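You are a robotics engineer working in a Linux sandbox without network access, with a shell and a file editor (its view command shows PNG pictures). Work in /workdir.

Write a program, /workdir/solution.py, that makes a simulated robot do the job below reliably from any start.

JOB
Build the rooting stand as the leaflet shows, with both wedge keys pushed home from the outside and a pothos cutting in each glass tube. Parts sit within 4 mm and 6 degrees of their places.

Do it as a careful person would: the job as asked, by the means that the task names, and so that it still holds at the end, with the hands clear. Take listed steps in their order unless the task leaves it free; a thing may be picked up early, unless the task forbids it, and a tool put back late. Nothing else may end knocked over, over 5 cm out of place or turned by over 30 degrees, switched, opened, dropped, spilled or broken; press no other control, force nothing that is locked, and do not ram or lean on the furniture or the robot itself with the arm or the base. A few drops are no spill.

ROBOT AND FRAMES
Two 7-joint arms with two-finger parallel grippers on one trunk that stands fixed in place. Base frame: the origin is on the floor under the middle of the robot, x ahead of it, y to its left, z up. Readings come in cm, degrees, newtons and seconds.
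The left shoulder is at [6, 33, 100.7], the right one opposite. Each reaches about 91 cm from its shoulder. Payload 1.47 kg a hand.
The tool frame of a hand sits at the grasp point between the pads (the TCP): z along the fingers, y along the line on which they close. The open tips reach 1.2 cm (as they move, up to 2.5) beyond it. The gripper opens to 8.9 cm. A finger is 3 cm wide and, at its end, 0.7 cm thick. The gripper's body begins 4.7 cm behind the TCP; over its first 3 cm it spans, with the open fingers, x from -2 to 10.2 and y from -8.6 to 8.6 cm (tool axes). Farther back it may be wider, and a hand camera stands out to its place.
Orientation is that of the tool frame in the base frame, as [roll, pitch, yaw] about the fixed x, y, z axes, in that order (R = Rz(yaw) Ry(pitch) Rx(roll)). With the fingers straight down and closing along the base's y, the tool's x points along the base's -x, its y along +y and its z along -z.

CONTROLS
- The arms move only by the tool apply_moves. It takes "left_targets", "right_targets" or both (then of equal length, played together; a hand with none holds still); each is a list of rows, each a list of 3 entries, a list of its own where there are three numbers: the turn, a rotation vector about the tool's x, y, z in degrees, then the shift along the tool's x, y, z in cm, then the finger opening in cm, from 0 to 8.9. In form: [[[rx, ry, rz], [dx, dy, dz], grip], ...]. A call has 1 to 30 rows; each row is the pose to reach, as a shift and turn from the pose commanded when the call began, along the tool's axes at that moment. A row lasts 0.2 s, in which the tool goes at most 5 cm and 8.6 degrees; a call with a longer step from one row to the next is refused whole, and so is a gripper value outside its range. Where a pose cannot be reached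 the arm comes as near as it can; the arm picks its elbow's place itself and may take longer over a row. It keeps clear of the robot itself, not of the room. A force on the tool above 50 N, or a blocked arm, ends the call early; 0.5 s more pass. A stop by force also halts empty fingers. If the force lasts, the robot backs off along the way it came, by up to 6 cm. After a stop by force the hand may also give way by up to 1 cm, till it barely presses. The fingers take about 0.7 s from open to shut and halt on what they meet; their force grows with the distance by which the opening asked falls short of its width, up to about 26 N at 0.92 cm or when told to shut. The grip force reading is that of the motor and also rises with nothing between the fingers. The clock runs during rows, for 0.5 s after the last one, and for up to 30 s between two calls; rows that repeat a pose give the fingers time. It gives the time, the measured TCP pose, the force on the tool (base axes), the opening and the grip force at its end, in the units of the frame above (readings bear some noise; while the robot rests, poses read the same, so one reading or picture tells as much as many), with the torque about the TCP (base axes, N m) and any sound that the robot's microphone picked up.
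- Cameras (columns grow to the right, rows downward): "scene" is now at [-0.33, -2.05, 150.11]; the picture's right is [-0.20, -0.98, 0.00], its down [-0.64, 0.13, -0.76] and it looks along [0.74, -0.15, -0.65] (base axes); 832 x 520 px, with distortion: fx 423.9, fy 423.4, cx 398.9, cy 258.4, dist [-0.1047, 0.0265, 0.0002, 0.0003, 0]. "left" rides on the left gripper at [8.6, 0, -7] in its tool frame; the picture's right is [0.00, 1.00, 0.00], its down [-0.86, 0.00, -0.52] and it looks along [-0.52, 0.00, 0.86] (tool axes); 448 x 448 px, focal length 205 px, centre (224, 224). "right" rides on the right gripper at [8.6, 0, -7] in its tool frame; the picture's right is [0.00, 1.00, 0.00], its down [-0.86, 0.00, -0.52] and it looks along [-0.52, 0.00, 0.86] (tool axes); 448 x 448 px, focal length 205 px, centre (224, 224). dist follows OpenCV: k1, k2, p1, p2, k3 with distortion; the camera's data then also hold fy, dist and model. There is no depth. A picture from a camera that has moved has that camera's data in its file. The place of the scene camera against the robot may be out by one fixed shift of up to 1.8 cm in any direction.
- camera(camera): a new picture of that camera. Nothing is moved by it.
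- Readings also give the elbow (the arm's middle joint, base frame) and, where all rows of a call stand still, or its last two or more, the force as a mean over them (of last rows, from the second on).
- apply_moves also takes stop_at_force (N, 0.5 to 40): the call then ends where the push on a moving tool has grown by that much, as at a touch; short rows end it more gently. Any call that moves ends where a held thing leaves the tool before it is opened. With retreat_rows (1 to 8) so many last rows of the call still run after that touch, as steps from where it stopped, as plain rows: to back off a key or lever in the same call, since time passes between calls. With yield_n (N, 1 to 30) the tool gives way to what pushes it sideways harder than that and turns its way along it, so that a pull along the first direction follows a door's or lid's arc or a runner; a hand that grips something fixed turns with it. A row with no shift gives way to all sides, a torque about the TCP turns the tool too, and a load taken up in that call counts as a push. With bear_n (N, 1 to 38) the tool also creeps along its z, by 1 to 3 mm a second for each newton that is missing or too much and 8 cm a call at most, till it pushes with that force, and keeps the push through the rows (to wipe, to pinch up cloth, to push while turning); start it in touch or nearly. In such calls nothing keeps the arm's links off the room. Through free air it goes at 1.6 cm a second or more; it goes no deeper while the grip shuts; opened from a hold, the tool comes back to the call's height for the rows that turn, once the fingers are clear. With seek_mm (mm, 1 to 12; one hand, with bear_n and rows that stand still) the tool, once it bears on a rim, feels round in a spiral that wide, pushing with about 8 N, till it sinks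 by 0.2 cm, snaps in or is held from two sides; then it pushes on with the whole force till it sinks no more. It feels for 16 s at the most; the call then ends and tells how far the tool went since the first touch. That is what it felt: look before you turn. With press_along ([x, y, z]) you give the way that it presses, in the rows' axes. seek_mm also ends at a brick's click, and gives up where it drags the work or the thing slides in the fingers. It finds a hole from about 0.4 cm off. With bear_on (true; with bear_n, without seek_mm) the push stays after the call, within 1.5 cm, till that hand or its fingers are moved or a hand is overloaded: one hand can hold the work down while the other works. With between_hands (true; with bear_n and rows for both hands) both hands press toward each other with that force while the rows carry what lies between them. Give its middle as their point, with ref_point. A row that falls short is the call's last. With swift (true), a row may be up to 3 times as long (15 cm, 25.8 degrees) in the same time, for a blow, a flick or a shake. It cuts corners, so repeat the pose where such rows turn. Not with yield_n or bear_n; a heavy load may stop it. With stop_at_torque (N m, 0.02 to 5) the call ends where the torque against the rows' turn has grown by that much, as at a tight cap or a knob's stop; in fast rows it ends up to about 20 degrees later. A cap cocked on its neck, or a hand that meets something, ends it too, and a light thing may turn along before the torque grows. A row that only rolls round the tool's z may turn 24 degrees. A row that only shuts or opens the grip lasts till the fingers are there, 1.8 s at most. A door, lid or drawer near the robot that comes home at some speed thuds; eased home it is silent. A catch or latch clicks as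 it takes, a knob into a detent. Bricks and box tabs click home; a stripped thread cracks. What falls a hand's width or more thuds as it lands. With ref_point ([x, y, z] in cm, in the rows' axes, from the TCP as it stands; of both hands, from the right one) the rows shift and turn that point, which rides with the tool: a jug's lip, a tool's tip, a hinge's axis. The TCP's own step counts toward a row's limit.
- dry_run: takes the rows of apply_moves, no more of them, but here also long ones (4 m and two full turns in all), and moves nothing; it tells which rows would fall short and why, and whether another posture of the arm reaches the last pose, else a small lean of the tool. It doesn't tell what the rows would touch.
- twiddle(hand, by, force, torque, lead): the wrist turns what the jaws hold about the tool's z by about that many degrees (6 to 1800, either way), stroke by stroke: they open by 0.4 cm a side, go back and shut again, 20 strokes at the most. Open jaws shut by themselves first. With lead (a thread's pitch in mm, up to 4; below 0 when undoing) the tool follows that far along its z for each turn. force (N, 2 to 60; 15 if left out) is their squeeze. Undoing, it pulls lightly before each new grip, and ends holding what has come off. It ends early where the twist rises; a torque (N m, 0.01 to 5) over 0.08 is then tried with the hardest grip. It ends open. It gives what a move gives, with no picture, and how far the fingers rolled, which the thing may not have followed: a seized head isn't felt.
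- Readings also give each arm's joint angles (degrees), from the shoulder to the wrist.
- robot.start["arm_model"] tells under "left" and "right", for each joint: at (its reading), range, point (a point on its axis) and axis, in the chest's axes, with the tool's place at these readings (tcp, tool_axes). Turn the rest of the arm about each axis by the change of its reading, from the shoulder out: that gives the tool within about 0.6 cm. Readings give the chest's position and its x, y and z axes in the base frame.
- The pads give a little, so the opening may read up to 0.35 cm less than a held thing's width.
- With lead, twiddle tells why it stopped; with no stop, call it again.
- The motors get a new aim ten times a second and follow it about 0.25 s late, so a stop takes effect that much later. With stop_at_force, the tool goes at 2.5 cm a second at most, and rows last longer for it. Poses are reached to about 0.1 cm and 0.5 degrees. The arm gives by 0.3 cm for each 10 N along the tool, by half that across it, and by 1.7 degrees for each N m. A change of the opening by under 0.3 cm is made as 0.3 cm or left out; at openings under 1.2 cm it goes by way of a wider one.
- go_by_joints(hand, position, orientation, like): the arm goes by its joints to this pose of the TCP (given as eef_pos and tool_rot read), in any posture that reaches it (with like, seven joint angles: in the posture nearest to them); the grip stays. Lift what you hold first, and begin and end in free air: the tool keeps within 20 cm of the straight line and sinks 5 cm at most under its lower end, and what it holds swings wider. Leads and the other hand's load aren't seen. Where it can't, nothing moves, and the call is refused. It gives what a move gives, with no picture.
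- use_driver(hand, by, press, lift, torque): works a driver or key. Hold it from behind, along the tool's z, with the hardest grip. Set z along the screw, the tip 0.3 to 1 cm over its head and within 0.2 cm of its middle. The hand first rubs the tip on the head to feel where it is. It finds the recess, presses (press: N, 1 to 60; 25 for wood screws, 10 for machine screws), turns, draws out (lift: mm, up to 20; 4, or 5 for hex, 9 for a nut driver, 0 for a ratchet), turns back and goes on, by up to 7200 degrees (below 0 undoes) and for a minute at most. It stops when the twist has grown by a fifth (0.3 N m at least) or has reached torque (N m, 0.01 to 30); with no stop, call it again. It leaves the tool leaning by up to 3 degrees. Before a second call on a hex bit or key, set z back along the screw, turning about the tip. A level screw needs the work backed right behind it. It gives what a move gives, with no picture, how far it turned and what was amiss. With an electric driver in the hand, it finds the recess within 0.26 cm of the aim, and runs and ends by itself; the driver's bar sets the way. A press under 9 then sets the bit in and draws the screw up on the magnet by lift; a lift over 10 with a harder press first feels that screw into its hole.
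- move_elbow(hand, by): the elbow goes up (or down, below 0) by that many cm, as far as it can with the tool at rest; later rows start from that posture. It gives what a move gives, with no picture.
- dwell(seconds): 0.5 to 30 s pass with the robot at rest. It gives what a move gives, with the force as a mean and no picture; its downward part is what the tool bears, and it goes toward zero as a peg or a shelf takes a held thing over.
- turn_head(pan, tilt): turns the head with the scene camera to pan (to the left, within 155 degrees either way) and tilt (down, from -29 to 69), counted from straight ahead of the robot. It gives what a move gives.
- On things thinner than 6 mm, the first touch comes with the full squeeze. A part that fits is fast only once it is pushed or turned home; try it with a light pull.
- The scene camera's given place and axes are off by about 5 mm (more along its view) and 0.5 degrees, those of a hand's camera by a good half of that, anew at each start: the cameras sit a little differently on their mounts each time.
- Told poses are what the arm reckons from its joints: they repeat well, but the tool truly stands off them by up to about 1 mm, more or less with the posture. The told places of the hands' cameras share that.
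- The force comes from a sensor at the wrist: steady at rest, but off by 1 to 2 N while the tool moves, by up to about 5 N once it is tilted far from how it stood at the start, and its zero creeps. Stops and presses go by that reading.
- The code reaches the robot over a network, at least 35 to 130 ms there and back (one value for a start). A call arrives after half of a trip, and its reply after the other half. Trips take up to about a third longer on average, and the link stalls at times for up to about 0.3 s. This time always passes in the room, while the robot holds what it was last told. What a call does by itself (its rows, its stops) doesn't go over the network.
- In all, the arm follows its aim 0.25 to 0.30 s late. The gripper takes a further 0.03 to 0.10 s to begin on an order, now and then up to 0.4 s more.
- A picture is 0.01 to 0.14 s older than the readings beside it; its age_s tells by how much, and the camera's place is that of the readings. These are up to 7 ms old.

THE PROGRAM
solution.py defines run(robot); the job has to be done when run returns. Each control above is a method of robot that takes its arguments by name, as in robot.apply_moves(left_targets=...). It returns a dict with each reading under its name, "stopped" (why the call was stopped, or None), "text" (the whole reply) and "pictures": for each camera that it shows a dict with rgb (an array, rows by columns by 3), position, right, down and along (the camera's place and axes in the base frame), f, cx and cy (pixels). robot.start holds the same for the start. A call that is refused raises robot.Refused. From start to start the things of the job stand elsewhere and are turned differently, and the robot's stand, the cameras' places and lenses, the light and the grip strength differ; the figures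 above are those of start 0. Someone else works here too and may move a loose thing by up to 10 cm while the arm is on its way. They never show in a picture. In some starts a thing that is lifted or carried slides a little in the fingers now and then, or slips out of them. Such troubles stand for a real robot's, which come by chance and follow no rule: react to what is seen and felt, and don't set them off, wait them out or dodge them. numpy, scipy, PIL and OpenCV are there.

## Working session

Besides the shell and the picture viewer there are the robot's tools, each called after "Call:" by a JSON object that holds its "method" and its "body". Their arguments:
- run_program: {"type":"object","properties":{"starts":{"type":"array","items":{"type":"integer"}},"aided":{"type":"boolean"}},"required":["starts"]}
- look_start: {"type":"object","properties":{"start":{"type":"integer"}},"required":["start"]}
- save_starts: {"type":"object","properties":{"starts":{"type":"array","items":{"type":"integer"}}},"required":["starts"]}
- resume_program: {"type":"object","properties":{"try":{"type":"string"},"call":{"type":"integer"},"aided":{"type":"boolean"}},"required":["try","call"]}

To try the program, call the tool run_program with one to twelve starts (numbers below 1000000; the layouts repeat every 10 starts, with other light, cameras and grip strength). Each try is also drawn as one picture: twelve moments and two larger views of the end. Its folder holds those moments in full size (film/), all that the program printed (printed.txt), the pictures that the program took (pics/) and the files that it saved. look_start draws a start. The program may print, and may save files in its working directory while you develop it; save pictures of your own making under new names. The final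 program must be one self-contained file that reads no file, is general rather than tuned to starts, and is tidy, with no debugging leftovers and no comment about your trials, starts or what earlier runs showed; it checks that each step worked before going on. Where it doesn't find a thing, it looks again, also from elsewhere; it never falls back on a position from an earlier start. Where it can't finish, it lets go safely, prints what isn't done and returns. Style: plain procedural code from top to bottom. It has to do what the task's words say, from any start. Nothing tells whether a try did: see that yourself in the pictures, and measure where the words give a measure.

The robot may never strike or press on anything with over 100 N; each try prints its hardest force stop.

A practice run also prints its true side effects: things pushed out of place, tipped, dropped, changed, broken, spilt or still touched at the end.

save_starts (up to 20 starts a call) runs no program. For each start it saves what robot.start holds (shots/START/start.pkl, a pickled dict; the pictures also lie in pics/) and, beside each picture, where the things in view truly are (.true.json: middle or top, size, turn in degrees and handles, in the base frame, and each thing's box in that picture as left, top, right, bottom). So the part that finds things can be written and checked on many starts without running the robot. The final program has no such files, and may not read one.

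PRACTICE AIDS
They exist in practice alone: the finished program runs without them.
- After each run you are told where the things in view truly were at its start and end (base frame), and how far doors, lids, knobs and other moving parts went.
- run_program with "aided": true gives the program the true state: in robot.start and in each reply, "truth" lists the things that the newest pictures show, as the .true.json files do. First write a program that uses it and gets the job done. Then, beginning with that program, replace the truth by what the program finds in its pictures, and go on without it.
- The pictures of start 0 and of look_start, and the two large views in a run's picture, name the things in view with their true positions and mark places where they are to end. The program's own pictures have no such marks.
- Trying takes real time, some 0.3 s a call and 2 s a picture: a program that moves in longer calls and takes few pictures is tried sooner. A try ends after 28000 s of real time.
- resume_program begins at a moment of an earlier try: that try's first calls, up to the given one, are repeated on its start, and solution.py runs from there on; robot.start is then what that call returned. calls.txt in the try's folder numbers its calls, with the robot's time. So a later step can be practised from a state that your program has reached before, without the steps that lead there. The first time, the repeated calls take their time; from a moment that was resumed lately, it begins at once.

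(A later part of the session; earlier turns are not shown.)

```bash
cd /workdir && cat src/c_vision.py
```

```text
# ---------------------------------------------------------------- pictures

EDGE_NOISE = 0.5                                            # pixels
WOBBLE = np.array([0.03, 0.03, 0.03, 0.06, 0.06, 0.06])     # of a reading of the tool's pose
MOUNT_SLACK = np.array([0.2, 0.2, 0.4, 0.3, 0.3, 0.3])   # of a camera on its hand


def tool_pose(hand):
    R = Rotation.from_euler("xyz", S["last"][hand + "_tool_rot"], degrees=True).as_matrix()
    return frame(S["last"][hand + "_eef_pos"], R)


def opening(hand):
    return S["last"][hand + "_grip_width"]


def picture(hand):
    """A picture from a hand's camera, with the state of both hands and of what they hold."""
    shot = S["robot"].camera(camera=hand)["pictures"][hand]
    return dict(hand=hand, image=shot["rgb"].astype(np.float32), f=shot["f"], wobble=np.zeros(6),
                centre=np.array([shot["cx"], shot["cy"]]) - 0.5,
                tool={h: tool_pose(h) for h in HANDS}, width={h: opening(h) for h in HANDS})


def camera_pose(view):
    return nudged(view["tool"][view["hand"]] @ S["camera"][view["hand"]], S["mount"][view["hand"]] + view["wobble"])


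def to_pixels(view, local):
    return local[..., :2] / np.maximum(local[..., 2:], 0.5) * view["f"] + view["centre"]


def project(view, points):
    return to_pixels(view, apply(inverse(camera_pose(view)), points))


def sample(image, pixels, outside=0.0):
    grid = pixels.astype(np.float32).reshape(len(pixels), -1, 2)
    values = cv2.remap(image, grid, None, cv2.INTER_LINEAR, borderValue=outside)
    return values.reshape(pixels.shape[:-1] + image.shape[2:])


def pose_in(view, thing):
    """The pose of a thing in the base frame at the time of a picture."""
    if thing["hand"] is None:
        return thing["T"]
    tool, camera = view["tool"][thing["hand"]], S["camera"][thing["hand"]]
    if thing["hand"] == view["hand"]:
        tool = nudged(tool @ camera, view["wobble"]) @ inverse(camera)
    return tool @ thing["T"]


def blocked(solid, T, points, eye):
    """Which of the points a prism with pose T hides from the eye."""
    into = inverse(T @ frame(R=solid["axes"]))
    start = apply(into, points)
    way = apply(into, eye) - start + 1e-9
    a, b = (solid["low"] - start) / way, (solid["high"] - start) / way
    near, far = np.maximum(np.minimum(a, b).max(1), 0), np.minimum(np.maximum(a, b).min(1), 1)
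    hit = near < far
    if hit.any() and solid["mask"] is not None:
        t = near[hit, None] + (far - near)[hit, None] * np.linspace(0.01, 0.99, 16)
        cell = np.round((start[hit, None, :2] + t[..., None] * way[hit, None, :2] - solid["low"][:2]) / CELL)
        cell = np.clip(cell.astype(int), 0, np.array(solid["mask"].shape[::-1]) - 1)
        hit[hit] = solid["mask"][cell[..., 1], cell[..., 0]].any(1)
    return hit


def tip_reach(width):
    """How far the finger tips reach beyond the TCP at an opening."""
    return float(np.interp(width, (0, 1.5, 3, 4.5, 6, 7.5, 8.9), (2.5, 2.53, 2.48, 2.35, 2.1, 1.72, 1.2)))


def hand_boxes(width, grow=0.0):
    """Boxes (low, high) round the fingers, their links and the gripper's body, in the tool frame."""
    tip, half = tip_reach(width), width / 2
    sides = [((-1.6, half, tip - 1.2), (1.6, half + 0.75, tip)),
             ((-1.6, half, tip - 4.2), (1.6, half + 1.15, tip - 1.2)),
             ((-1.6, half + 0.3, tip - 6.0), (1.6, half + 2.4, tip - 3.4)),
             ((-1.6, half + 0.3, -8.5), (1.6, half + 4.8, tip - 5.2))]
    boxes = sides + [((a[0], -b[1], a[2]), (b[0], -a[1], b[2])) for a, b in sides]
    boxes += [((-3.2, -5.6, -16), (3.2, 5.6, -7.3)), ((-6.5, -2.5, -17), (-3, 2.5, -9.5)),
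              ((-5.0, -5.0, -32), (5.0, 5.0, -16))]
    return [(np.array(a) - grow, np.array(b) + grow) for a, b in boxes]


def hidden_by_hands(view, points, pixels, grow=0.15):
    height, width = view["image"].shape[:2]
    hidden = (pixels < 4).any(1) | (pixels > (width - 5, height - 5)).any(1)
    hidden |= pixels[:, 1] > 372 + 55 * np.clip((abs(pixels[:, 0] - 224) - 130) / 94, 0, 1) ** 2
    eye = camera_pose(view)[:3, 3]
    for hand in HANDS:
        for low, high in hand_boxes(view["width"][hand], grow):
            hidden |= blocked(dict(low=low, high=high, axes=np.eye(3), mask=None), view["tool"][hand], points, eye)
    return hidden


def leafy(view, pixels):
    """Which of the pixels lie on or beside a leaf."""
    if "leaves" not in view:
        red, green, blue = cv2.GaussianBlur(view["image"], (0, 0), 1.0).transpose(2, 0, 1)
        view["leaves"] = cv2.dilate(np.float32(green > 1.25 * np.maximum(red, blue) + 4), np.ones((5, 5)))
    return sample(view["leaves"], pixels) > 0.5


def with_flanks(form, eye):
    """The edge points of a shape, with the outline that its round sides have for an eye."""
    edges = [form["edges"]]
    for (radius, z0, z1), side in product(form["barrels"], (-1, 1)):
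        R = turn(UP * (heading(eye) + side * np.degrees(np.arccos(min(1, radius / np.hypot(eye[0], eye[1]))))))
        edges += [[[R @ (radius, 0, z), UP, R @ (1, 0.1, 0), R @ (1, -0.1, 0), 0 * UP]] for z in np.arange(z0, z1, 0.3)]
    return np.vstack(edges)


def visible_edges(view, thing):
    """The edge points of a thing that should show in a picture: place and direction in its own frame, and weight."""
    T, camera = pose_in(view, thing), camera_pose(view)
    eye = apply(inverse(T), camera[:3, 3])
    point, way, face_a, face_b, twin = with_flanks(thing["shape"], eye).transpose(1, 0, 2)
    sight = unit(eye - point)
    a, b = (face_a * sight).sum(1), (face_b * sight).sum(1)
    outline = (a > 0) != (b > 0)
    pixel, normal = edge_geometry(view, thing, point, way)[1:3]
    apart = abs(((project(view, apply(T, point + twin)) - pixel) * normal).sum(1)) + 9 * ~twin.any(1)
    keep = (outline | ((np.minimum(a, b) > 0) & (apart > 3))) & (abs((way * sight).sum(1)) < 0.95)
    world = apply(T, point + 0.06 * (face_a + face_b))
    local = apply(inverse(camera), world)
    stem = point[:, 2] < -PLUG
    keep &= (local[:, 2] > 2) & (stem | ~leafy(view, pixel))
    keep[keep] = ~hidden_by_hands(view, world[keep], to_pixels(view, local[keep]))
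    for other in THINGS.values():
        for solid in other["shape"]["prisms"] * bool(keep.any()):
            keep[keep] = ~blocked(solid, pose_in(view, other), world[keep], camera[:3, 3])
    return point[keep], way[keep], np.where(outline[keep], 1.0, 0.5)


def edge_geometry(view, thing, point, way):
    """Edge points in the camera's frame, their pixels, the edges' normals there, and pixels along these per cm."""
    M = inverse(camera_pose(view)) @ pose_in(view, thing)
    local = apply(M, point)
    pixel = to_pixels(view, local)
    along = unit(to_pixels(view, apply(M, point + 0.01 * way)) - pixel)
    normal = np.c_[-along[:, 1], along[:, 0]]
    slope = np.stack([((to_pixels(view, local + 0.01 * e) - pixel) * normal).sum(1) * 100 for e in np.eye(3)], 1)
    return local, pixel, normal, slope


def nearest_edges(view, pixel, normal, reach):
    """For each pixel, how far along its normal the picture's edge lies, and how strong that edge is."""
    s = np.arange(-reach - 2.5, reach + 2.51, 0.5)
    along = np.c_[normal[:, 1], -normal[:, 0]]
    line = pixel[:, None] + s[:, None] * normal[:, None]
    profile = sum(sample(view["image"], line + k * along[:, None]) for k in (-1, 0, 1)) / 3
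    rise = (profile[:, 4:] - profile[:, :-4] + 1.5 * (profile[:, 3:-1] - profile[:, 1:-3])) / 3.5
    strength = np.sqrt((rise ** 2).sum(2) / 3 + 2 * rise.var(2))
    left, middle, right = strength[:, :-2], strength[:, 1:-1], strength[:, 2:]
    s = s[3:-3]
    merit = np.where((middle >= left) & (middle > right), np.sqrt(middle) * np.exp(-(s / reach) ** 2), 0)
    best, rows = merit.argmax(1), np.arange(len(pixel))
    left, middle, right = left[rows, best], middle[rows, best], right[rows, best]
    offset = s[best] + 0.25 * np.clip((left - right) / (left - 2 * middle + right - 1e-6), -1, 1)
    contrast = 100 * middle / (profile[rows, best + 3].mean(1) + 40)
    return offset, np.where(merit[rows, best] > 0, contrast, 0)


def lever(slope, arm):
    """Change of pixel distances with a shift (cm) and a turn (degrees), for points at the given arms."""
    return np.c_[slope, np.radians(np.cross(arm, slope))]


def fit(views, slacks, reaches=(3, 2, 1.5, 1.5), mounts=False):
    """Moves the named things, each within its slack, till their edges lie on the edges in the pictures.

    What sits on a thing moves with it. With mounts, the cameras' places on the hands are found as well.
    Each thing gets a "match": the share of its edge points that lie on an edge in the pictures. The result is
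    that share for the first thing's lengthwise or crosswise edges, whichever is less.
    """
    names = list(slacks)
    members = [(i, t) for i, name in enumerate(names) for t in family(name)]
    start = [THINGS[name]["T"].copy() for name in names]
    slack = np.concatenate(list(slacks.values()) + [WOBBLE * (len(views) > 1)] * len(views) + [MOUNT_SLACK * mounts] * 2)
    slack += 1e-5
    x = np.concatenate([np.zeros(6 * (len(names) + len(views)))] + [S["mount"][h] * mounts for h in HANDS])
    for view in views:
        view["wobble"] = np.zeros(6)
    for round_, reach in enumerate(reaches):
        if round_ in (0, 2):
            seen = [(j, i, k, *visible_edges(view, t)) for j, view in enumerate(views) for k, (i, t) in enumerate(members)]
        rows = [np.zeros((0, len(x) + 3))]
        for j, i, k, point, way, trust in (entry for entry in seen if len(entry[3]) > 2):
            view, thing = views[j], members[k][1]
            local, pixel, normal, slope = edge_geometry(view, thing, point, way)
            offset, contrast = nearest_edges(view, pixel, normal, reach)
            into = inverse(pose_in(view, THINGS[names[i]])) @ camera_pose(view)
            J = np.zeros((len(point), len(x) // 6, 6))
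            J[:, i] = lever(slope @ into[:3, :3].T, apply(into, local) - THINGS[names[i]]["pivot"])
            J[:, len(names) + j] = -lever(slope, local) * (thing["hand"] != view["hand"])
            J[:, HANDS.index(view["hand"]) - 2] = -lever(slope, local)
            weight = trust * np.clip((contrast - 1.5) / 4, 0, 1)
            rows.append(np.c_[J.reshape(len(point), -1), offset, weight, np.full(len(point), k)])
        rows = np.vstack(rows)
        J, (offset, weight, owner) = rows[:, :-3], rows[:, -3:].T
        step = np.zeros(len(x))
        for scale in reach * np.array([0.8, 0.5, 0.3, 0.25]):
            w = weight / (1 + ((offset - J @ step) / scale) ** 2) ** 2 / EDGE_NOISE ** 2
            step = np.linalg.solve(J.T @ (J * w[:, None]) + np.diag(slack ** -2.0), J.T @ (w * offset) - x / slack ** 2)
        x += step
        blocks = x.reshape(-1, 6).copy()
        for i, name in enumerate(names):
            put(name, nudged(start[i], blocks[i], THINGS[name]["pivot"]))
        for j, view in enumerate(views):
            view["wobble"] = blocks[len(names) + j]
        if mounts:
            S["mount"] = dict(zip(HANDS, blocks[-2:]))
    good = (abs(offset - J @ step) < 0.7) & (weight > 0.1)
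    for k, (_, thing) in enumerate(members):
        thing["count"] = int((owner == k).sum())
        thing["match"] = float(good[owner == k].sum() / max(thing["count"], 1))
    telling = unit(J[:, :3])[:, :2] ** 2
    return float(((good @ telling) / (telling.sum(0) + 2)).min())


def match(name, doubt=5):
    """How well a thing, with all that sits on it, lay on the edges in the last fit. Doubt tells against few points."""
    things = family(name)
    return sum(t["match"] * t["count"] for t in things) / (sum(t["count"] for t in things) + doubt)


# ---------------------------------------------------------------- searching the table

GRID = np.stack(np.meshgrid(np.arange(44, 90, 0.25), np.arange(-46, 48, 0.25), indexing="ij"), -1)
KERNEL = np.stack(np.meshgrid(*[np.arange(-70, 71) / 4] * 2, indexing="ij"), -1)
FOUND = 0.45                                            # the least match of a thing that counts as found
RESTING = np.array([0.3, 0.3, 0.06, 0.03, 0.03, 1.5])   # the slack of a thing on the table whose place is known,
LYING = np.array([1.0, 1.0, 0.03, 0.05, 0.05, 6.0])     # of one whose place is a guess,
ASKEW = np.array([0.6, 0.6, 0.6, 5.0, 5.0, 5.0])        # of one that may lie on something else,
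LOOSE = np.array([0.1, 0.1, 0.05, 1.5, 1.5, 1.0])       # of one that has dropped into a slot,
SEATED = np.array([0.05, 0.05, 0.04, 0.4, 0.4, 1.0])    # and of a part that sits in another


def on_plane(view, image, z):
    """A picture as it falls on a level plane over the table, and where the plane shows in it."""
    points = np.c_[GRID.reshape(-1, 2), np.full(GRID.size // 2, z)]
    pixels = project(view, points)
    few = np.s_[::4, ::4]
    shown = ~hidden_by_hands(view, points.reshape(*GRID.shape[:2], 3)[few].reshape(-1, 3),
                             pixels.reshape(GRID.shape)[few].reshape(-1, 2), 0.4)
    shown = shown.reshape(GRID[few].shape[:2]).repeat(4, 0).repeat(4, 1)
    return sample(image, pixels.reshape(GRID.shape)), shown


def tint(view):
    """For each pixel, from 0 to 1, how surely its colour is not the table's."""
    if "tint" not in view:
        light = np.log(cv2.GaussianBlur(view["image"], (0, 0), 0.8) + 6)
        table, shown = on_plane(view, light, S["table"])
        table = table[shown & (table[..., 2] > np.median(table[shown][:, 2]))]
        hue = np.linalg.norm(np.diff(light - np.median(table - table[:, :1], 0), axis=2), axis=2)
        dark = np.median(table[:, 1]) - light[..., 1]
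        view["tint"] = np.clip(np.maximum((hue - 0.035) / 0.05, (dark - 0.85) / 0.2), 0, 1).astype(np.float32)
    return view["tint"]


def cover(views, height):
    """For each picture, a map of where something is at a height over the table; masked where it is hidden."""
    maps, shown = zip(*[on_plane(view, tint(view), S["table"] + height) for view in views])
    return np.ma.array(maps, mask=~np.array(shown))


def beyond(name, T, grid):
    """How far the cells of a grid lie outside the patch that a thing with pose T stands over."""
    sides = ConvexHull(apply(T, THINGS[name]["shape"]["points"])[:, :2]).equations
    return (grid @ sides[:, :2].T + sides[:, 2]).max(-1)


def footprint(name, margin):
    return (beyond(name, pose(name), GRID) < margin) & ~np.bool_(THINGS[name]["lost"])


def candidates(views, form, taken, count):
    """The poses on the table at which a patch of the shape's size stands out best."""
    covered = cover(views, form["level"]).mean(0).filled(0.5).astype(np.float32)
    yaws = np.arange(0, 180, 180 / min(90, round(form["high"][0] * 8)))
    scores = []
    for yaw in yaws:
        off = (abs(KERNEL @ turn((0, 0, yaw))[:2, :2]) - form["high"][:2]).max(-1)
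        inside, band = (off < 0) & (off > -0.9), (off > 0.3) & (off < 1.3)
        kernel = np.float32(inside / inside.sum() - band / band.sum())
        scores.append(cv2.filter2D(covered, -1, kernel, borderType=cv2.BORDER_REPLICATE))
    best, yaw = np.max(scores, 0), yaws[np.argmax(scores, 0)]
    for name in taken:
        best[footprint(name, 0.3)] = -1
    poses = []
    for _ in range(count):
        cell = np.unravel_index(best.argmax(), best.shape)
        if best[cell] > 0.25:
            poses.append(flat(*GRID[cell], S["table"], yaw[cell]))
        best[np.linalg.norm(GRID - GRID[cell], axis=-1) < 2.0] = -1
    return poses


def strange_edges(view, name):
    """For each pixel, the direction of the edges near it (as a doubled angle), save those of the other known things."""
    light = np.log(cv2.GaussianBlur(view["image"], (0, 0), 0.7) + 25)
    dy, dx = np.gradient(light, axis=(0, 1))
    field = np.dstack([(dx * dx - dy * dy).sum(2), (2 * dx * dy).sum(2)]) / ((dx * dx + dy * dy).sum(2)[..., None] + 0.003)
    for thing in THINGS.values():
        point, way, _ = visible_edges(view, thing)
        for ends in project(view, apply(pose_in(view, thing), point[:, None] + way[:, None] * [[-0.3], [0.3]])):
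            if thing["name"] != name:
                cv2.line(field, *np.round(ends).astype(int).tolist(), (0, 0), 4)
    return np.float32(field)


def tops(name, limit):
    """A map of how high the other things stand over the table, leaving out those that are higher than a limit."""
    heights = np.zeros(GRID.shape[:2], np.float32)
    for thing in THINGS.values():
        top = apply(thing["T"], thing["shape"]["points"])[:, 2].max() - S["table"]
        if thing["name"] != name and 0 < top < limit:
            heights = np.maximum(heights, np.float32(top * footprint(thing["name"], -0.3)))
    return heights


def cells(points):
    return (points[..., 1::-1] - GRID[0, 0, ::-1]) * 4


def let_down(guesses, hull, layers):
    """Turns and places for guesses (x, y, roll, pitch, yaw, layer), each resting on one of two maps of heights."""
    R = np.float32(Rotation.from_euler("xyz", guesses[:, 2:5], degrees=True).as_matrix().transpose(0, 2, 1))
    place, under = np.float32(guesses[:, None, :3] * (1, 1, 0)), hull @ R
    below = np.where(guesses[:, 5:] > 0, *[sample(layer, cells(under + place)) for layer in layers])
    place[:, 0, 2] = S["table"] + (below - under[..., 2]).max(1)
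    return R, place


def evidence(view, field, points, ways):
    """How well each of many sets of edge points lies along the edges of a picture."""
    pixel = project(view, points)
    u, v = np.moveaxis(unit(project(view, points + 0.1 * ways) - pixel), -1, 0)
    found = sample(field, pixel)
    return (found[..., 0] * (v * v - u * u) - found[..., 1] * 2 * u * v).mean(1)


def fallen_poses(views, name):
    """Likely poses of a thing that has fallen, any way up, on the table or on other things.

    Random poses near its last place are let down; those whose edges show best are kept and varied, ever more finely.
    """
    form, random, poses = THINGS[name]["shape"], np.random.default_rng(), []
    fields, low, high = [strange_edges(view, name) for view in views], tops(name, 4), tops(name, 99)
    inland = cv2.erode(np.float32(S["bare"] & (GRID[..., 0] < 85)), np.ones((9, 9)))
    spread = np.array([0.12, 0.12, 2.0 * (not form["barrels"]), 1.2, 9 / abs(form["points"]).max(), 0])
    for fall in form["falls"]:
        edges = with_flanks(form, 30 * fall[2])
        edges = random.permutation(edges[(edges[:, 2:4] @ fall[2]).max(1) > 0.3 * edges[:, 4].any(1) - 0.01])[:50]
        centre, hull = edges[:, 0].mean(0), random.permutation(form["edges"][:, 0])[:60]
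        point, way, hull = (np.float32(p @ fall.T) for p in (edges[:, 0] - centre, edges[:, 1], hull - centre))
        stands = np.ptp(hull[:, 2]) > 8     # a tall thing may lean, with its foot in a hole
        layers, lean = ([low, np.minimum(low, 0.6)], 16) if stands else ([low, high], 8)
        guesses = random.normal(size=(30000, 6)) * (8, 8, lean * spread[2] / 2, lean, 400, 1)
        guesses[:, :2] += pose(name)[:2, 3]
        guesses[::3, 2:4] = 0
        for blur in (3.5, 2.8, 2.2, 1.6, 1.2):
            R, place = let_down(guesses, hull, layers)
            score = sum(evidence(view, cv2.GaussianBlur(field, (0, 0), blur), point @ R + place, way @ R)
                        for view, field in zip(views, fields))
            order = np.argsort(-score * sample(inland, cells(place))[:, 0])[:3000]
            kinds = np.round(guesses[order][:, [0, 1, 4]] / (1.5, 1.5, 30))
            kept = order[np.sort(np.unique(kinds, axis=0, return_index=True)[1])][:int(30 * blur)]
            changes = random.normal(size=(80, len(kept), 6)) * blur * spread
            guesses = np.vstack([guesses[kept], *(guesses[kept] + changes)])
        poses += [frame(place[k, 0], R[k].T @ fall) @ frame(-centre) for k in kept[:5]]
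    return poses


def on_table(name, T, up=None):
    """A pose of a thing on the table, tipped to the nearest way in which it can lie, or till a given side is up."""
    form = THINGS[name]["shape"]
    if up is None:
        up = max((fall[2] for fall in form["falls"]), key=lambda side: side @ T[2, :3], default=UP)
    T = nudged(T, np.r_[0, 0, 0, unit(np.cross(up, T[2, :3])) * angle_between(up, T[2, :3])], form["points"].mean(0))
    return shifted(T, (S["table"] - apply(T, form["edges"][:, 0])[:, 2].min()) * UP)


def middle_of(name):
    return apply(pose(name), THINGS[name]["shape"]["points"].mean(0))


def toppled(name):
    return pose(name)[2, 2] < 0.7


def perched(name):
    """Whether a thing rests on something else than the table."""
    points = THINGS[name]["shape"]["edges"][:, 0]
    return abs(apply(pose(name), points) - apply(on_table(name, pose(name)), points)).max() > 0.5


def level_slack(name, slack):
    """The slack of a thing on the table, in its own axes. One that may rock or lean has more."""
    if name[:-2] == "cutting" or perched(name):
        return ASKEW / 2
    return (slack.reshape(2, 3) @ abs(pose(name)[:3, :3])).ravel()


def search(views, name, taken, needed=FOUND):
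    """Looks for a thing all over the table, away from the things that are taken. Tells whether it was found.

    Once the table is known, a part is also looked for lying about, and in the slots into which it may have dropped.
    """
    thing, before = THINGS[name], pose(name)

    def trial(T, slack, on=None):
        put(name, T)
        fit(views, {name: level_slack(name, slack) if slack is LYING else slack}, (5, 3, 2, 1.5))
        double = any(np.linalg.norm(middle_of(name) - middle_of(n)) < 1.2 for n in taken)
        return match(name, 35) - 0.05 * (slack is ASKEW) - 0.5 * double, thing["T"], on

    trials = [trial(pose(on) @ local, LOOSE, on) for on, local in thing["slots"]]
    if name in SEEN_BY:
        for T in candidates(views, thing["shape"], taken, 6) + [on_table(name, before, UP)]:
            for half_turn in (0, 180)[:1 + name.startswith("key")]:
                trials.append(trial(flat(*T[:3, 3], along(T, heading(before[:3, 0])) + half_turn), LYING))
    put(name, before)
    if "bare" in S and thing["shape"]["falls"] and max([t[0] for t in trials], default=0) < 0.75:
        for T in fallen_poses(views, name):
            trials.append(trial(T, ASKEW))
            trials.append(trial(on_table(name, thing["T"]), LYING))
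    score, T, on = max(trials, key=lambda t: t[0])
    put(name, T if score > needed else before)
    thing.update(lost=score <= needed, on=on if score > needed else None)
    S['trials'] = [(round(t[0], 2), t[2], t[1][:3, 3].round(1).tolist()) for t in sorted(trials, key=lambda t: -t[0])]  # DEBUG
    return score > needed
```

```bash
cd /workdir && cat src/d_motion.py
```

```text
# ---------------------------------------------------------------- arms

SHOULDER = {"left": np.array([6.0, 33.0, 100.7]), "right": np.array([6.0, -33.0, 100.7])}
ARM = 64.0      # from the shoulder to the wrist, with a little in reserve
CAMERA_BOXES = [((6.5, -2.5, -11.5), (11.5, 2.5, -5.5)), ((3.0, -1.5, -17.0), (11.5, 1.5, -9.0))]


def arm_chain(hand, angles):
    """The tool's pose, and a point on each joint's axis, for seven joint angles."""
    model, chest = S["robot"].start["arm_model"][hand], np.array(S["robot"].start["chest position"])
    T, points = frame(chest), []
    for point, axis, angle, at in zip(model["point"], model["axis"], angles, model["at"]):
        points.append(apply(T, point))
        R = turn(unit(axis) * (angle - at))
        T = T @ frame(point - R @ point, R)
    return T @ frame(model["tcp"], np.array(model["tool_axes"]).T), np.array(points)


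def stretch(hand, T):
    """How far the wrist has to be from the shoulder at least, for a pose of the tool."""
    shoulder = apply(inverse(T), SHOULDER[hand])
    return float(np.hypot(np.hypot(shoulder[0], shoulder[1]) - 7.6, shoulder[2] + 24.7))


def posture(hand, T):
    """Joint angles for a pose, with the elbow up and the joints well inside their ranges."""
    limits = np.array(S["robot"].start["arm_model"][hand]["range"])

    def misfit(q):
        reached, points = arm_chain(hand, q)
        error = inverse(T) @ reached
        return np.r_[error[:3, 3], 20 * cv2.Rodrigues(error[:3, :3])[0].ravel(),
                     0.002 * q[2], 0.001 * q[4], 0.0005 * q[6], 0.004 * (132 - points[3, 2])]

    trials = [least_squares(misfit, [10, 20, 0, 100, j5, 30, j7], bounds=(limits[:, 0] + 8, limits[:, 1] - 8),
                            max_nfev=40) for j5, j7 in ((0, 0), (50, -80), (-50, 80))]
    return [float(q) for q in min(trials, key=lambda trial: trial.cost).x]


def force(hand):
    return np.array(S["last"][hand + "_ft_force"])


def torque(hand):
    return np.array(S["last"][hand + "_ft_torque"])


def note(hand, reply, aim):
    """Keeps the readings, and the pose that the arm was last told, which its next rows count from."""
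    S["last"] = reply
    error = inverse(tool_pose(hand)) @ aim
    slack = 0.3 + 0.03 * np.linalg.norm(force(hand))
    reached = np.linalg.norm(error[:3, 3]) < slack and np.linalg.norm(turn_of(error[:3, :3])) < 5 * slack
    S["aim"][hand] = aim if reached and not reply["stopped"] else tool_pose(hand)
    return reply["stopped"] or ("fell short" if np.linalg.norm(error[:3, 3]) > 0.9 else None)


def azimuth_of(T):
    return wrap(heading(T[:3, 1]) + 90)


def between(a, b, step):
    """Poses on the straight way from one pose to another, close enough for rows. The hand swings by way of the front."""
    swing = azimuth_of(b) - azimuth_of(a)
    swing = wrap(swing) if abs(swing) > 300 else swing
    shift, spin = b[:3, 3] - a[:3, 3], turn_of(a[:3, :3].T @ turn(-swing * UP) @ b[:3, :3])
    count = int(max(1, np.ceil(np.linalg.norm(shift) / step), np.ceil((np.linalg.norm(spin) + abs(swing)) / 7)))
    return [frame(a[:3, 3] + shift * t, turn(swing * t * UP) @ a[:3, :3] @ turn(spin * t))
            for t in np.arange(1, count + 1) / count]


def through(poses, step):
    return [T for a, b in zip(poses, poses[1:]) for T in between(a, b, step)]


def move(hand, *goals, step=2.5, **options):
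    """Takes the tool through the poses on straight lines. Gives the reason if it was stopped."""
    path = through((S["aim"][hand], *goals), step)
    for first in range(0, len(path), 30):
        part = path[first:first + 30]
        steps = [inverse(S["aim"][hand]) @ T for T in part]
        rows = [[turn_of(T[:3, :3]).tolist(), T[:3, 3].tolist(), S["grip"][hand]] for T in steps]
        stopped = note(hand, S["robot"].apply_moves(**{hand + "_targets": rows}, **options), part[-1])
        if stopped:
            return stopped
    return None


def travel(hand, goal):
    """Goes to a pose in free air by the joints, which also brings the arm into a good posture."""
    try:
        reply = S["robot"].go_by_joints(hand=hand, position=goal[:3, 3].tolist(), like=posture(hand, goal),
                                        orientation=Rotation.from_matrix(goal[:3, :3]).as_euler("xyz", True).tolist())
    except S["robot"].Refused:
        return move(hand, goal)
    return note(hand, reply, goal)


def grip(hand, width):
    S["grip"][hand] = float(np.clip(width, 0, FULL_OPEN))
    rows = [[[0, 0, 0], [0, 0, 0], S["grip"][hand]]]
    note(hand, S["robot"].apply_moves(**{hand + "_targets": rows}), S["aim"][hand])
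    return opening(hand)


def viewpoint(hand, target, distance, azimuth, tilt=31.0):
    """The tool pose at which the hand's camera looks at a point from a distance."""
    R, camera = tool_axes(azimuth, tilt), S["camera"][hand]
    return frame(np.asarray(target, float) - R @ (camera[:3, 3] + distance * camera[:3, 2]), R)


# ---------------------------------------------------------------- keeping clear

def cloud(*left_out):
    """Points on all the things that stand on the table."""
    return np.vstack([[(0, 0, -100.0)]] + [apply(t["T"], t["shape"]["points"]) for t in THINGS.values()
                                           if t["hand"] is None and t["name"] not in left_out])


def box_gap(points, low, high):
    return float(np.linalg.norm(np.maximum(np.maximum(low - points, points - high), 0), axis=1).min())


def hand_gap(T, width, points):
    """How near the hand comes to the points. The finger tips, which are placed exactly, count as a little smaller."""
    local = apply(inverse(T), points)
    local = np.vstack([local[np.linalg.norm(local - (0, 0, -10), axis=1) < 25], (99, 0, 0)])
    gaps = [box_gap(local, np.array(low), np.array(high)) for low, high in hand_boxes(width) + CAMERA_BOXES]
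    corners = [apply(T, (x, y, z))[2] - S["table"] for x, z in ((-6.5, -9.5), (11.5, -5.5), (-5, -32)) for y in (-3, 3)]
    return min(gaps + corners)


def load_gap(T, name, points):
    """How near a held thing comes to the points, or to low things on the table, for a pose of the tool."""
    form, T = THINGS[name]["shape"], T @ THINGS[name]["T"]
    height = apply(T, form["points"])[:, 2].min() - S["table"]
    return min(box_gap(apply(inverse(T), points), form["low"], form["high"]), height - 2)


def ceiling():
    return cloud()[:, 2].max()


def go(hand, goal, width=None):
    """Takes the empty hand up, over everything, and down to a pose. The fingers get their width before it comes down."""
    now, level, points = S["aim"][hand], max(ceiling(), S["table"] + 15) + 9, cloud()
    width = width or opening(hand)
    near = np.linalg.norm(now[:3, 3] - goal[:3, 3]) < 12 and angle_between(now[:3, 0], goal[:3, 0]) < 35
    over = now
    if not (near and min(hand_gap(T, max(width, opening(hand)), points) for T in between(now, goal, 1.5)) > 1.0):
        if now[2, 3] < level - 1:
            move(hand, raised(hand, now, level))
        over = raised(hand, goal, level)
        travel(hand, over)
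    if abs(opening(hand) - width) > 0.2:
        grip(hand, width)
    if over is not goal:
        move(hand, goal)


def raised(hand, T, level):
    """A pose brought up to a level, and drawn in towards the shoulder as far as the arm's reach needs."""
    if T[2, 3] > level - 1:
        return T
    T = shifted(T, UP * (level - T[2, 3]))
    inwards = unit((SHOULDER[hand] - T[:3, 3]) * (1, 1, 0))
    return shifted(T, inwards * 1.1 * max(0, stretch(hand, T) - ARM + 0.5))


def begin(robot):
    S.clear()
    THINGS.clear()
    S.update(robot=robot, last=robot.start, table=74.0, mount={h: np.zeros(6) for h in HANDS}, camera={}, homes=[])
    S["aim"] = {h: tool_pose(h) for h in HANDS}
    S["grip"] = {h: min(opening(h), FULL_OPEN) for h in HANDS}
    for hand in HANDS:
        shot = robot.start["pictures"][hand]
        u, _, v = np.linalg.svd(np.c_[shot["right"], shot["down"], shot["along"]])
        S["camera"][hand] = inverse(tool_pose(hand)) @ frame(shot["position"], u @ v)
```

```bash
cd /workdir && cat src/e_find.py
```

```text
# ---------------------------------------------------------------- finding the things

LOOKOUTS = {"left": [((58, 28), 32, 0), ((63, 6), 33, -15), ((68, 26), 31, 35)],
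            "right": [((57, -30), 34, 0), ((66, -20), 34, 15), ((62, -2), 33, 65)]}
PARKED = {"left": ((47, 36, 29), 0, 31), "right": ((54, -29, 27), 70, 70)}     # from where the right hand watches
SEEN_BY = {"base": "left", "wide rail": "left", "long rail": "left", "block": "left",
           "tube holder": "right", "cutting holder": "right", "key 1": "left", "key 2": "left"}
NEARBY = [0 * UP] + [(0.5 if angle % 60 else 0.25) * turn(angle * UP)[:, 0]
                     for angle in sorted(range(0, 360, 30), key=lambda angle: angle % 60)]
LEANS = (0, -12, -6, 6, 12)     # of an upright in the block


def other(hand):
    return HANDS[hand == "left"]


def held_by(hand):
    return next((name for name, thing in THINGS.items() if thing["hand"] == hand), None)


def park(hand):
    """Takes a hand, with what it may hold, to its own side."""
    place, azimuth, tilt = PARKED[hand]
    place, name = place + S["table"] * UP, held_by(hand)
    if name:
        carry(name, frame(place + (12, np.sign(place[1]) * 4, 0), S["aim"][hand][:3, :3]) @ THINGS[name]["T"])
    elif np.linalg.norm(S["aim"][hand][:3, 3] - place) > 1:
        go(hand, frame(place, tool_axes(azimuth, tilt)))


def overview(hand, aside=0.0):
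    """Pictures of the hand's half of the table from above."""
    park(other(hand))
    views = []
    for (x, y), distance, azimuth in LOOKOUTS[hand]:
        go(hand, viewpoint(hand, (x - aside, y + aside, S["table"] + 1), distance, azimuth + 4 * aside), FULL_OPEN)
        views.append(picture(hand))
    return views


def roots():
    return [name for name, thing in THINGS.items() if thing["on"] is None and thing["hand"] is None]


def root(name):
    return root(THINGS[name]["on"]) if THINGS[name]["on"] else name


def leaning(T, lean):
    return nudged(T, np.array([0, 0, 0, 0, lean, 0.0]), (0, 0, 0.7))


def enter(name):
    """Enters a thing that is still to be found, with what it holds."""
    nowhere = flat(*SHOULDER[SEEN_BY[name]][:2], -100, 0 if "holder" in name else 90)
    add(name, nowhere)
    contents = {"block": ("upright", (-2.8, 2.8), 0.3), "tube holder": ("tube", RACK_HOLES, 0.6),
                "cutting holder": ("cutting", RACK_HOLES, 7.4)}
    if name in contents:
        kind, places, z = contents[name]
        for k, x in enumerate(places):
            slots = [(name, leaning(flat(x, 0, z, 0), lean)) for lean in (LEANS if name == "block" else [0])]
            add(f"{kind} {k + 1}", nowhere @ slots[0][1], name)["slots"] = slots


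def survey():
    """Finds all the things, the height of the table and the cameras' places on the hands."""
    for hand in HANDS:
        move(hand, raised(hand, S["aim"][hand], S["table"] + 29))
    views = {hand: overview(hand) for hand in HANDS[::-1]}
    for name, hand in SEEN_BY.items():
        taken = roots()
        enter(name)
        if not search(views[hand], name, taken):
            find_again(name)
        fit(views["left"] + views["right"], {name: RESTING for name in roots()}, mounts=True)
    park("right")
    close = []
    for azimuth, tilt in ((-70, 31), (10, 55)):
        go("left", viewpoint("left", apply(pose("base"), (0, 0, 1)) - (3, 0, 0), 24, azimuth, tilt))
        close.append(picture("left"))
    views = views["left"] + views["right"] + close + [picture("right")]
    fit(views, {name: RESTING + (0, 0, 0.5, 0, 0, 0) for name in roots()}, mounts=True)
    S["table"] = float(np.mean([pose(name)[2, 3] for name in ("base", "wide rail", "long rail")]))
    for name in roots():
        put(name, flat(*pose(name)[:2, 3], S["table"], heading(pose(name)[:3, 0])))
    fit(views, {name: RESTING for name in roots()}, mounts=True)
    for name in roots():
        THINGS[name]["lost"] = match(name) < FOUND
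    S["bare"] = cover(views[:-1], 0).min(0).filled(1) < 0.5
    S["bare"] |= np.any([footprint(name, 1.0) for name in roots()], 0)
    S["bare"] = cv2.medianBlur(np.uint8(S["bare"]), 7) > 0
    S["homes"] = [pose("base")] * 2


def base_is_off():
    """Whether the base has been moved from its place, where both hands reach it, and may still be slid back."""
    return any(np.linalg.norm(pose("base")[:3, 3] - T[:3, 3]) > 1.5 for T in S["homes"]) and not THINGS["wide rail"]["on"]


def look_for(name):
    """Searches the table for a thing, from one set of places after another. Tells whether it was found.

    If it is found where it was, the alarm was false, and less is asked of its match from then on.
    """
    before, views = pose(name), []
    first = HANDS[int(before[1, 3] < -5)]
    for hand, aside, needed in zip((first, other(first)) * 2, (0, 0, 4, 4), (0.6, 0.52, FOUND, FOUND)):
        if not held_by(hand):
            views = views[-3:] + overview(hand, aside)
            if search(views, name, [n for n in roots() if n != name], needed):
                break
    dbg('   LOOKED FOR', name, THINGS[name]['lost'], S.get('trials')[:4], _f(pose(name)[:3, 3]))  # DEBUG
    THINGS[name]["alarms"] += np.linalg.norm(pose(name)[:3, 3] - before[:3, 3]) < 0.7
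    if name == "base" and base_is_off():
        raise Trouble("the base has been moved")
    return not THINGS[name]["lost"]


def find_again(name):
    if not look_for(name):
        raise Trouble(f"the {name} was not found")


def still_there(name, views):
    """Tells whether a thing shows where it was or close by, and makes its pose more exact."""
    bottom = root(name)
    before, trials = pose(bottom) if perched(bottom) else on_table(bottom, pose(bottom)), []
    for shift in NEARBY:
        put(bottom, shifted(before, shift))
        weaker = fit(views, {bottom: level_slack(bottom, RESTING)}, (4, 3, 2, 1.5))
        trials.append(((weaker + match(bottom)) / 2 - 0.05 * shift.any(), pose(bottom)))
        if trials[-1][0] > 0.66:
            break
    score, T = max(trials, key=lambda trial: trial[0])
    there = score > 0.47 - 0.07 * min(THINGS[bottom]["alarms"], 2) and np.linalg.norm(T[:3, 3] - before[:3, 3]) < 0.8
    put(bottom, T if there else before)
    dbg('   there?', name, '%.2f %.2f' % (score, match(name)), THINGS[name]['count'], len(trials), (T[:3, 3] - before[:3, 3]).round(2), '%.2f' % wrap(heading(T[:3, 0]) - heading(before[:3, 0])))  # DEBUG
    return there


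def all_in_place(views):
    """Tells whether all that should show in the pictures does. What does not is looked for."""
    missing = []
    for name in roots():
        before = pose(name)
        fit(views, {name: level_slack(name, RESTING)}, (4, 3, 2, 1.5))
        put(name, before)
        if match(name) < 0.28 and THINGS[name]["count"] >= 25 and THINGS[name]["alarms"] < 2:
            missing.append(name)
            dbg('   MISSING', name, '%.2f' % match(name), THINGS[name]['count'])  # DEBUG
    for name in missing:
        look_for(name)
    return not missing


def leans_anew(name, views):
    """An upright stands loosely in the block. Tells whether it shows with another lean than it had, and gives it that."""
    if THINGS[name]["on"] != "block":
        return False
    before, trials = pose(name), []
    for lean in LEANS:
        put(name, leaning(before, lean))
        fit(views, {name: LOOSE * (1, 1, 1, 0.2, 1, 1)}, (4, 3, 2, 1.5))
        trials.append((match(name) - 0.25 * (lean != 0), pose(name)))
    score, T = max(trials, key=lambda trial: trial[0])
    anew = score > 0.3 and angle_between(T[:3, 2], before[:3, 2]) > 3
    put(name, T if anew else before)
    dbg('   lean?', name, _f([t[0] for t in trials]), anew)  # DEBUG
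    return anew
```

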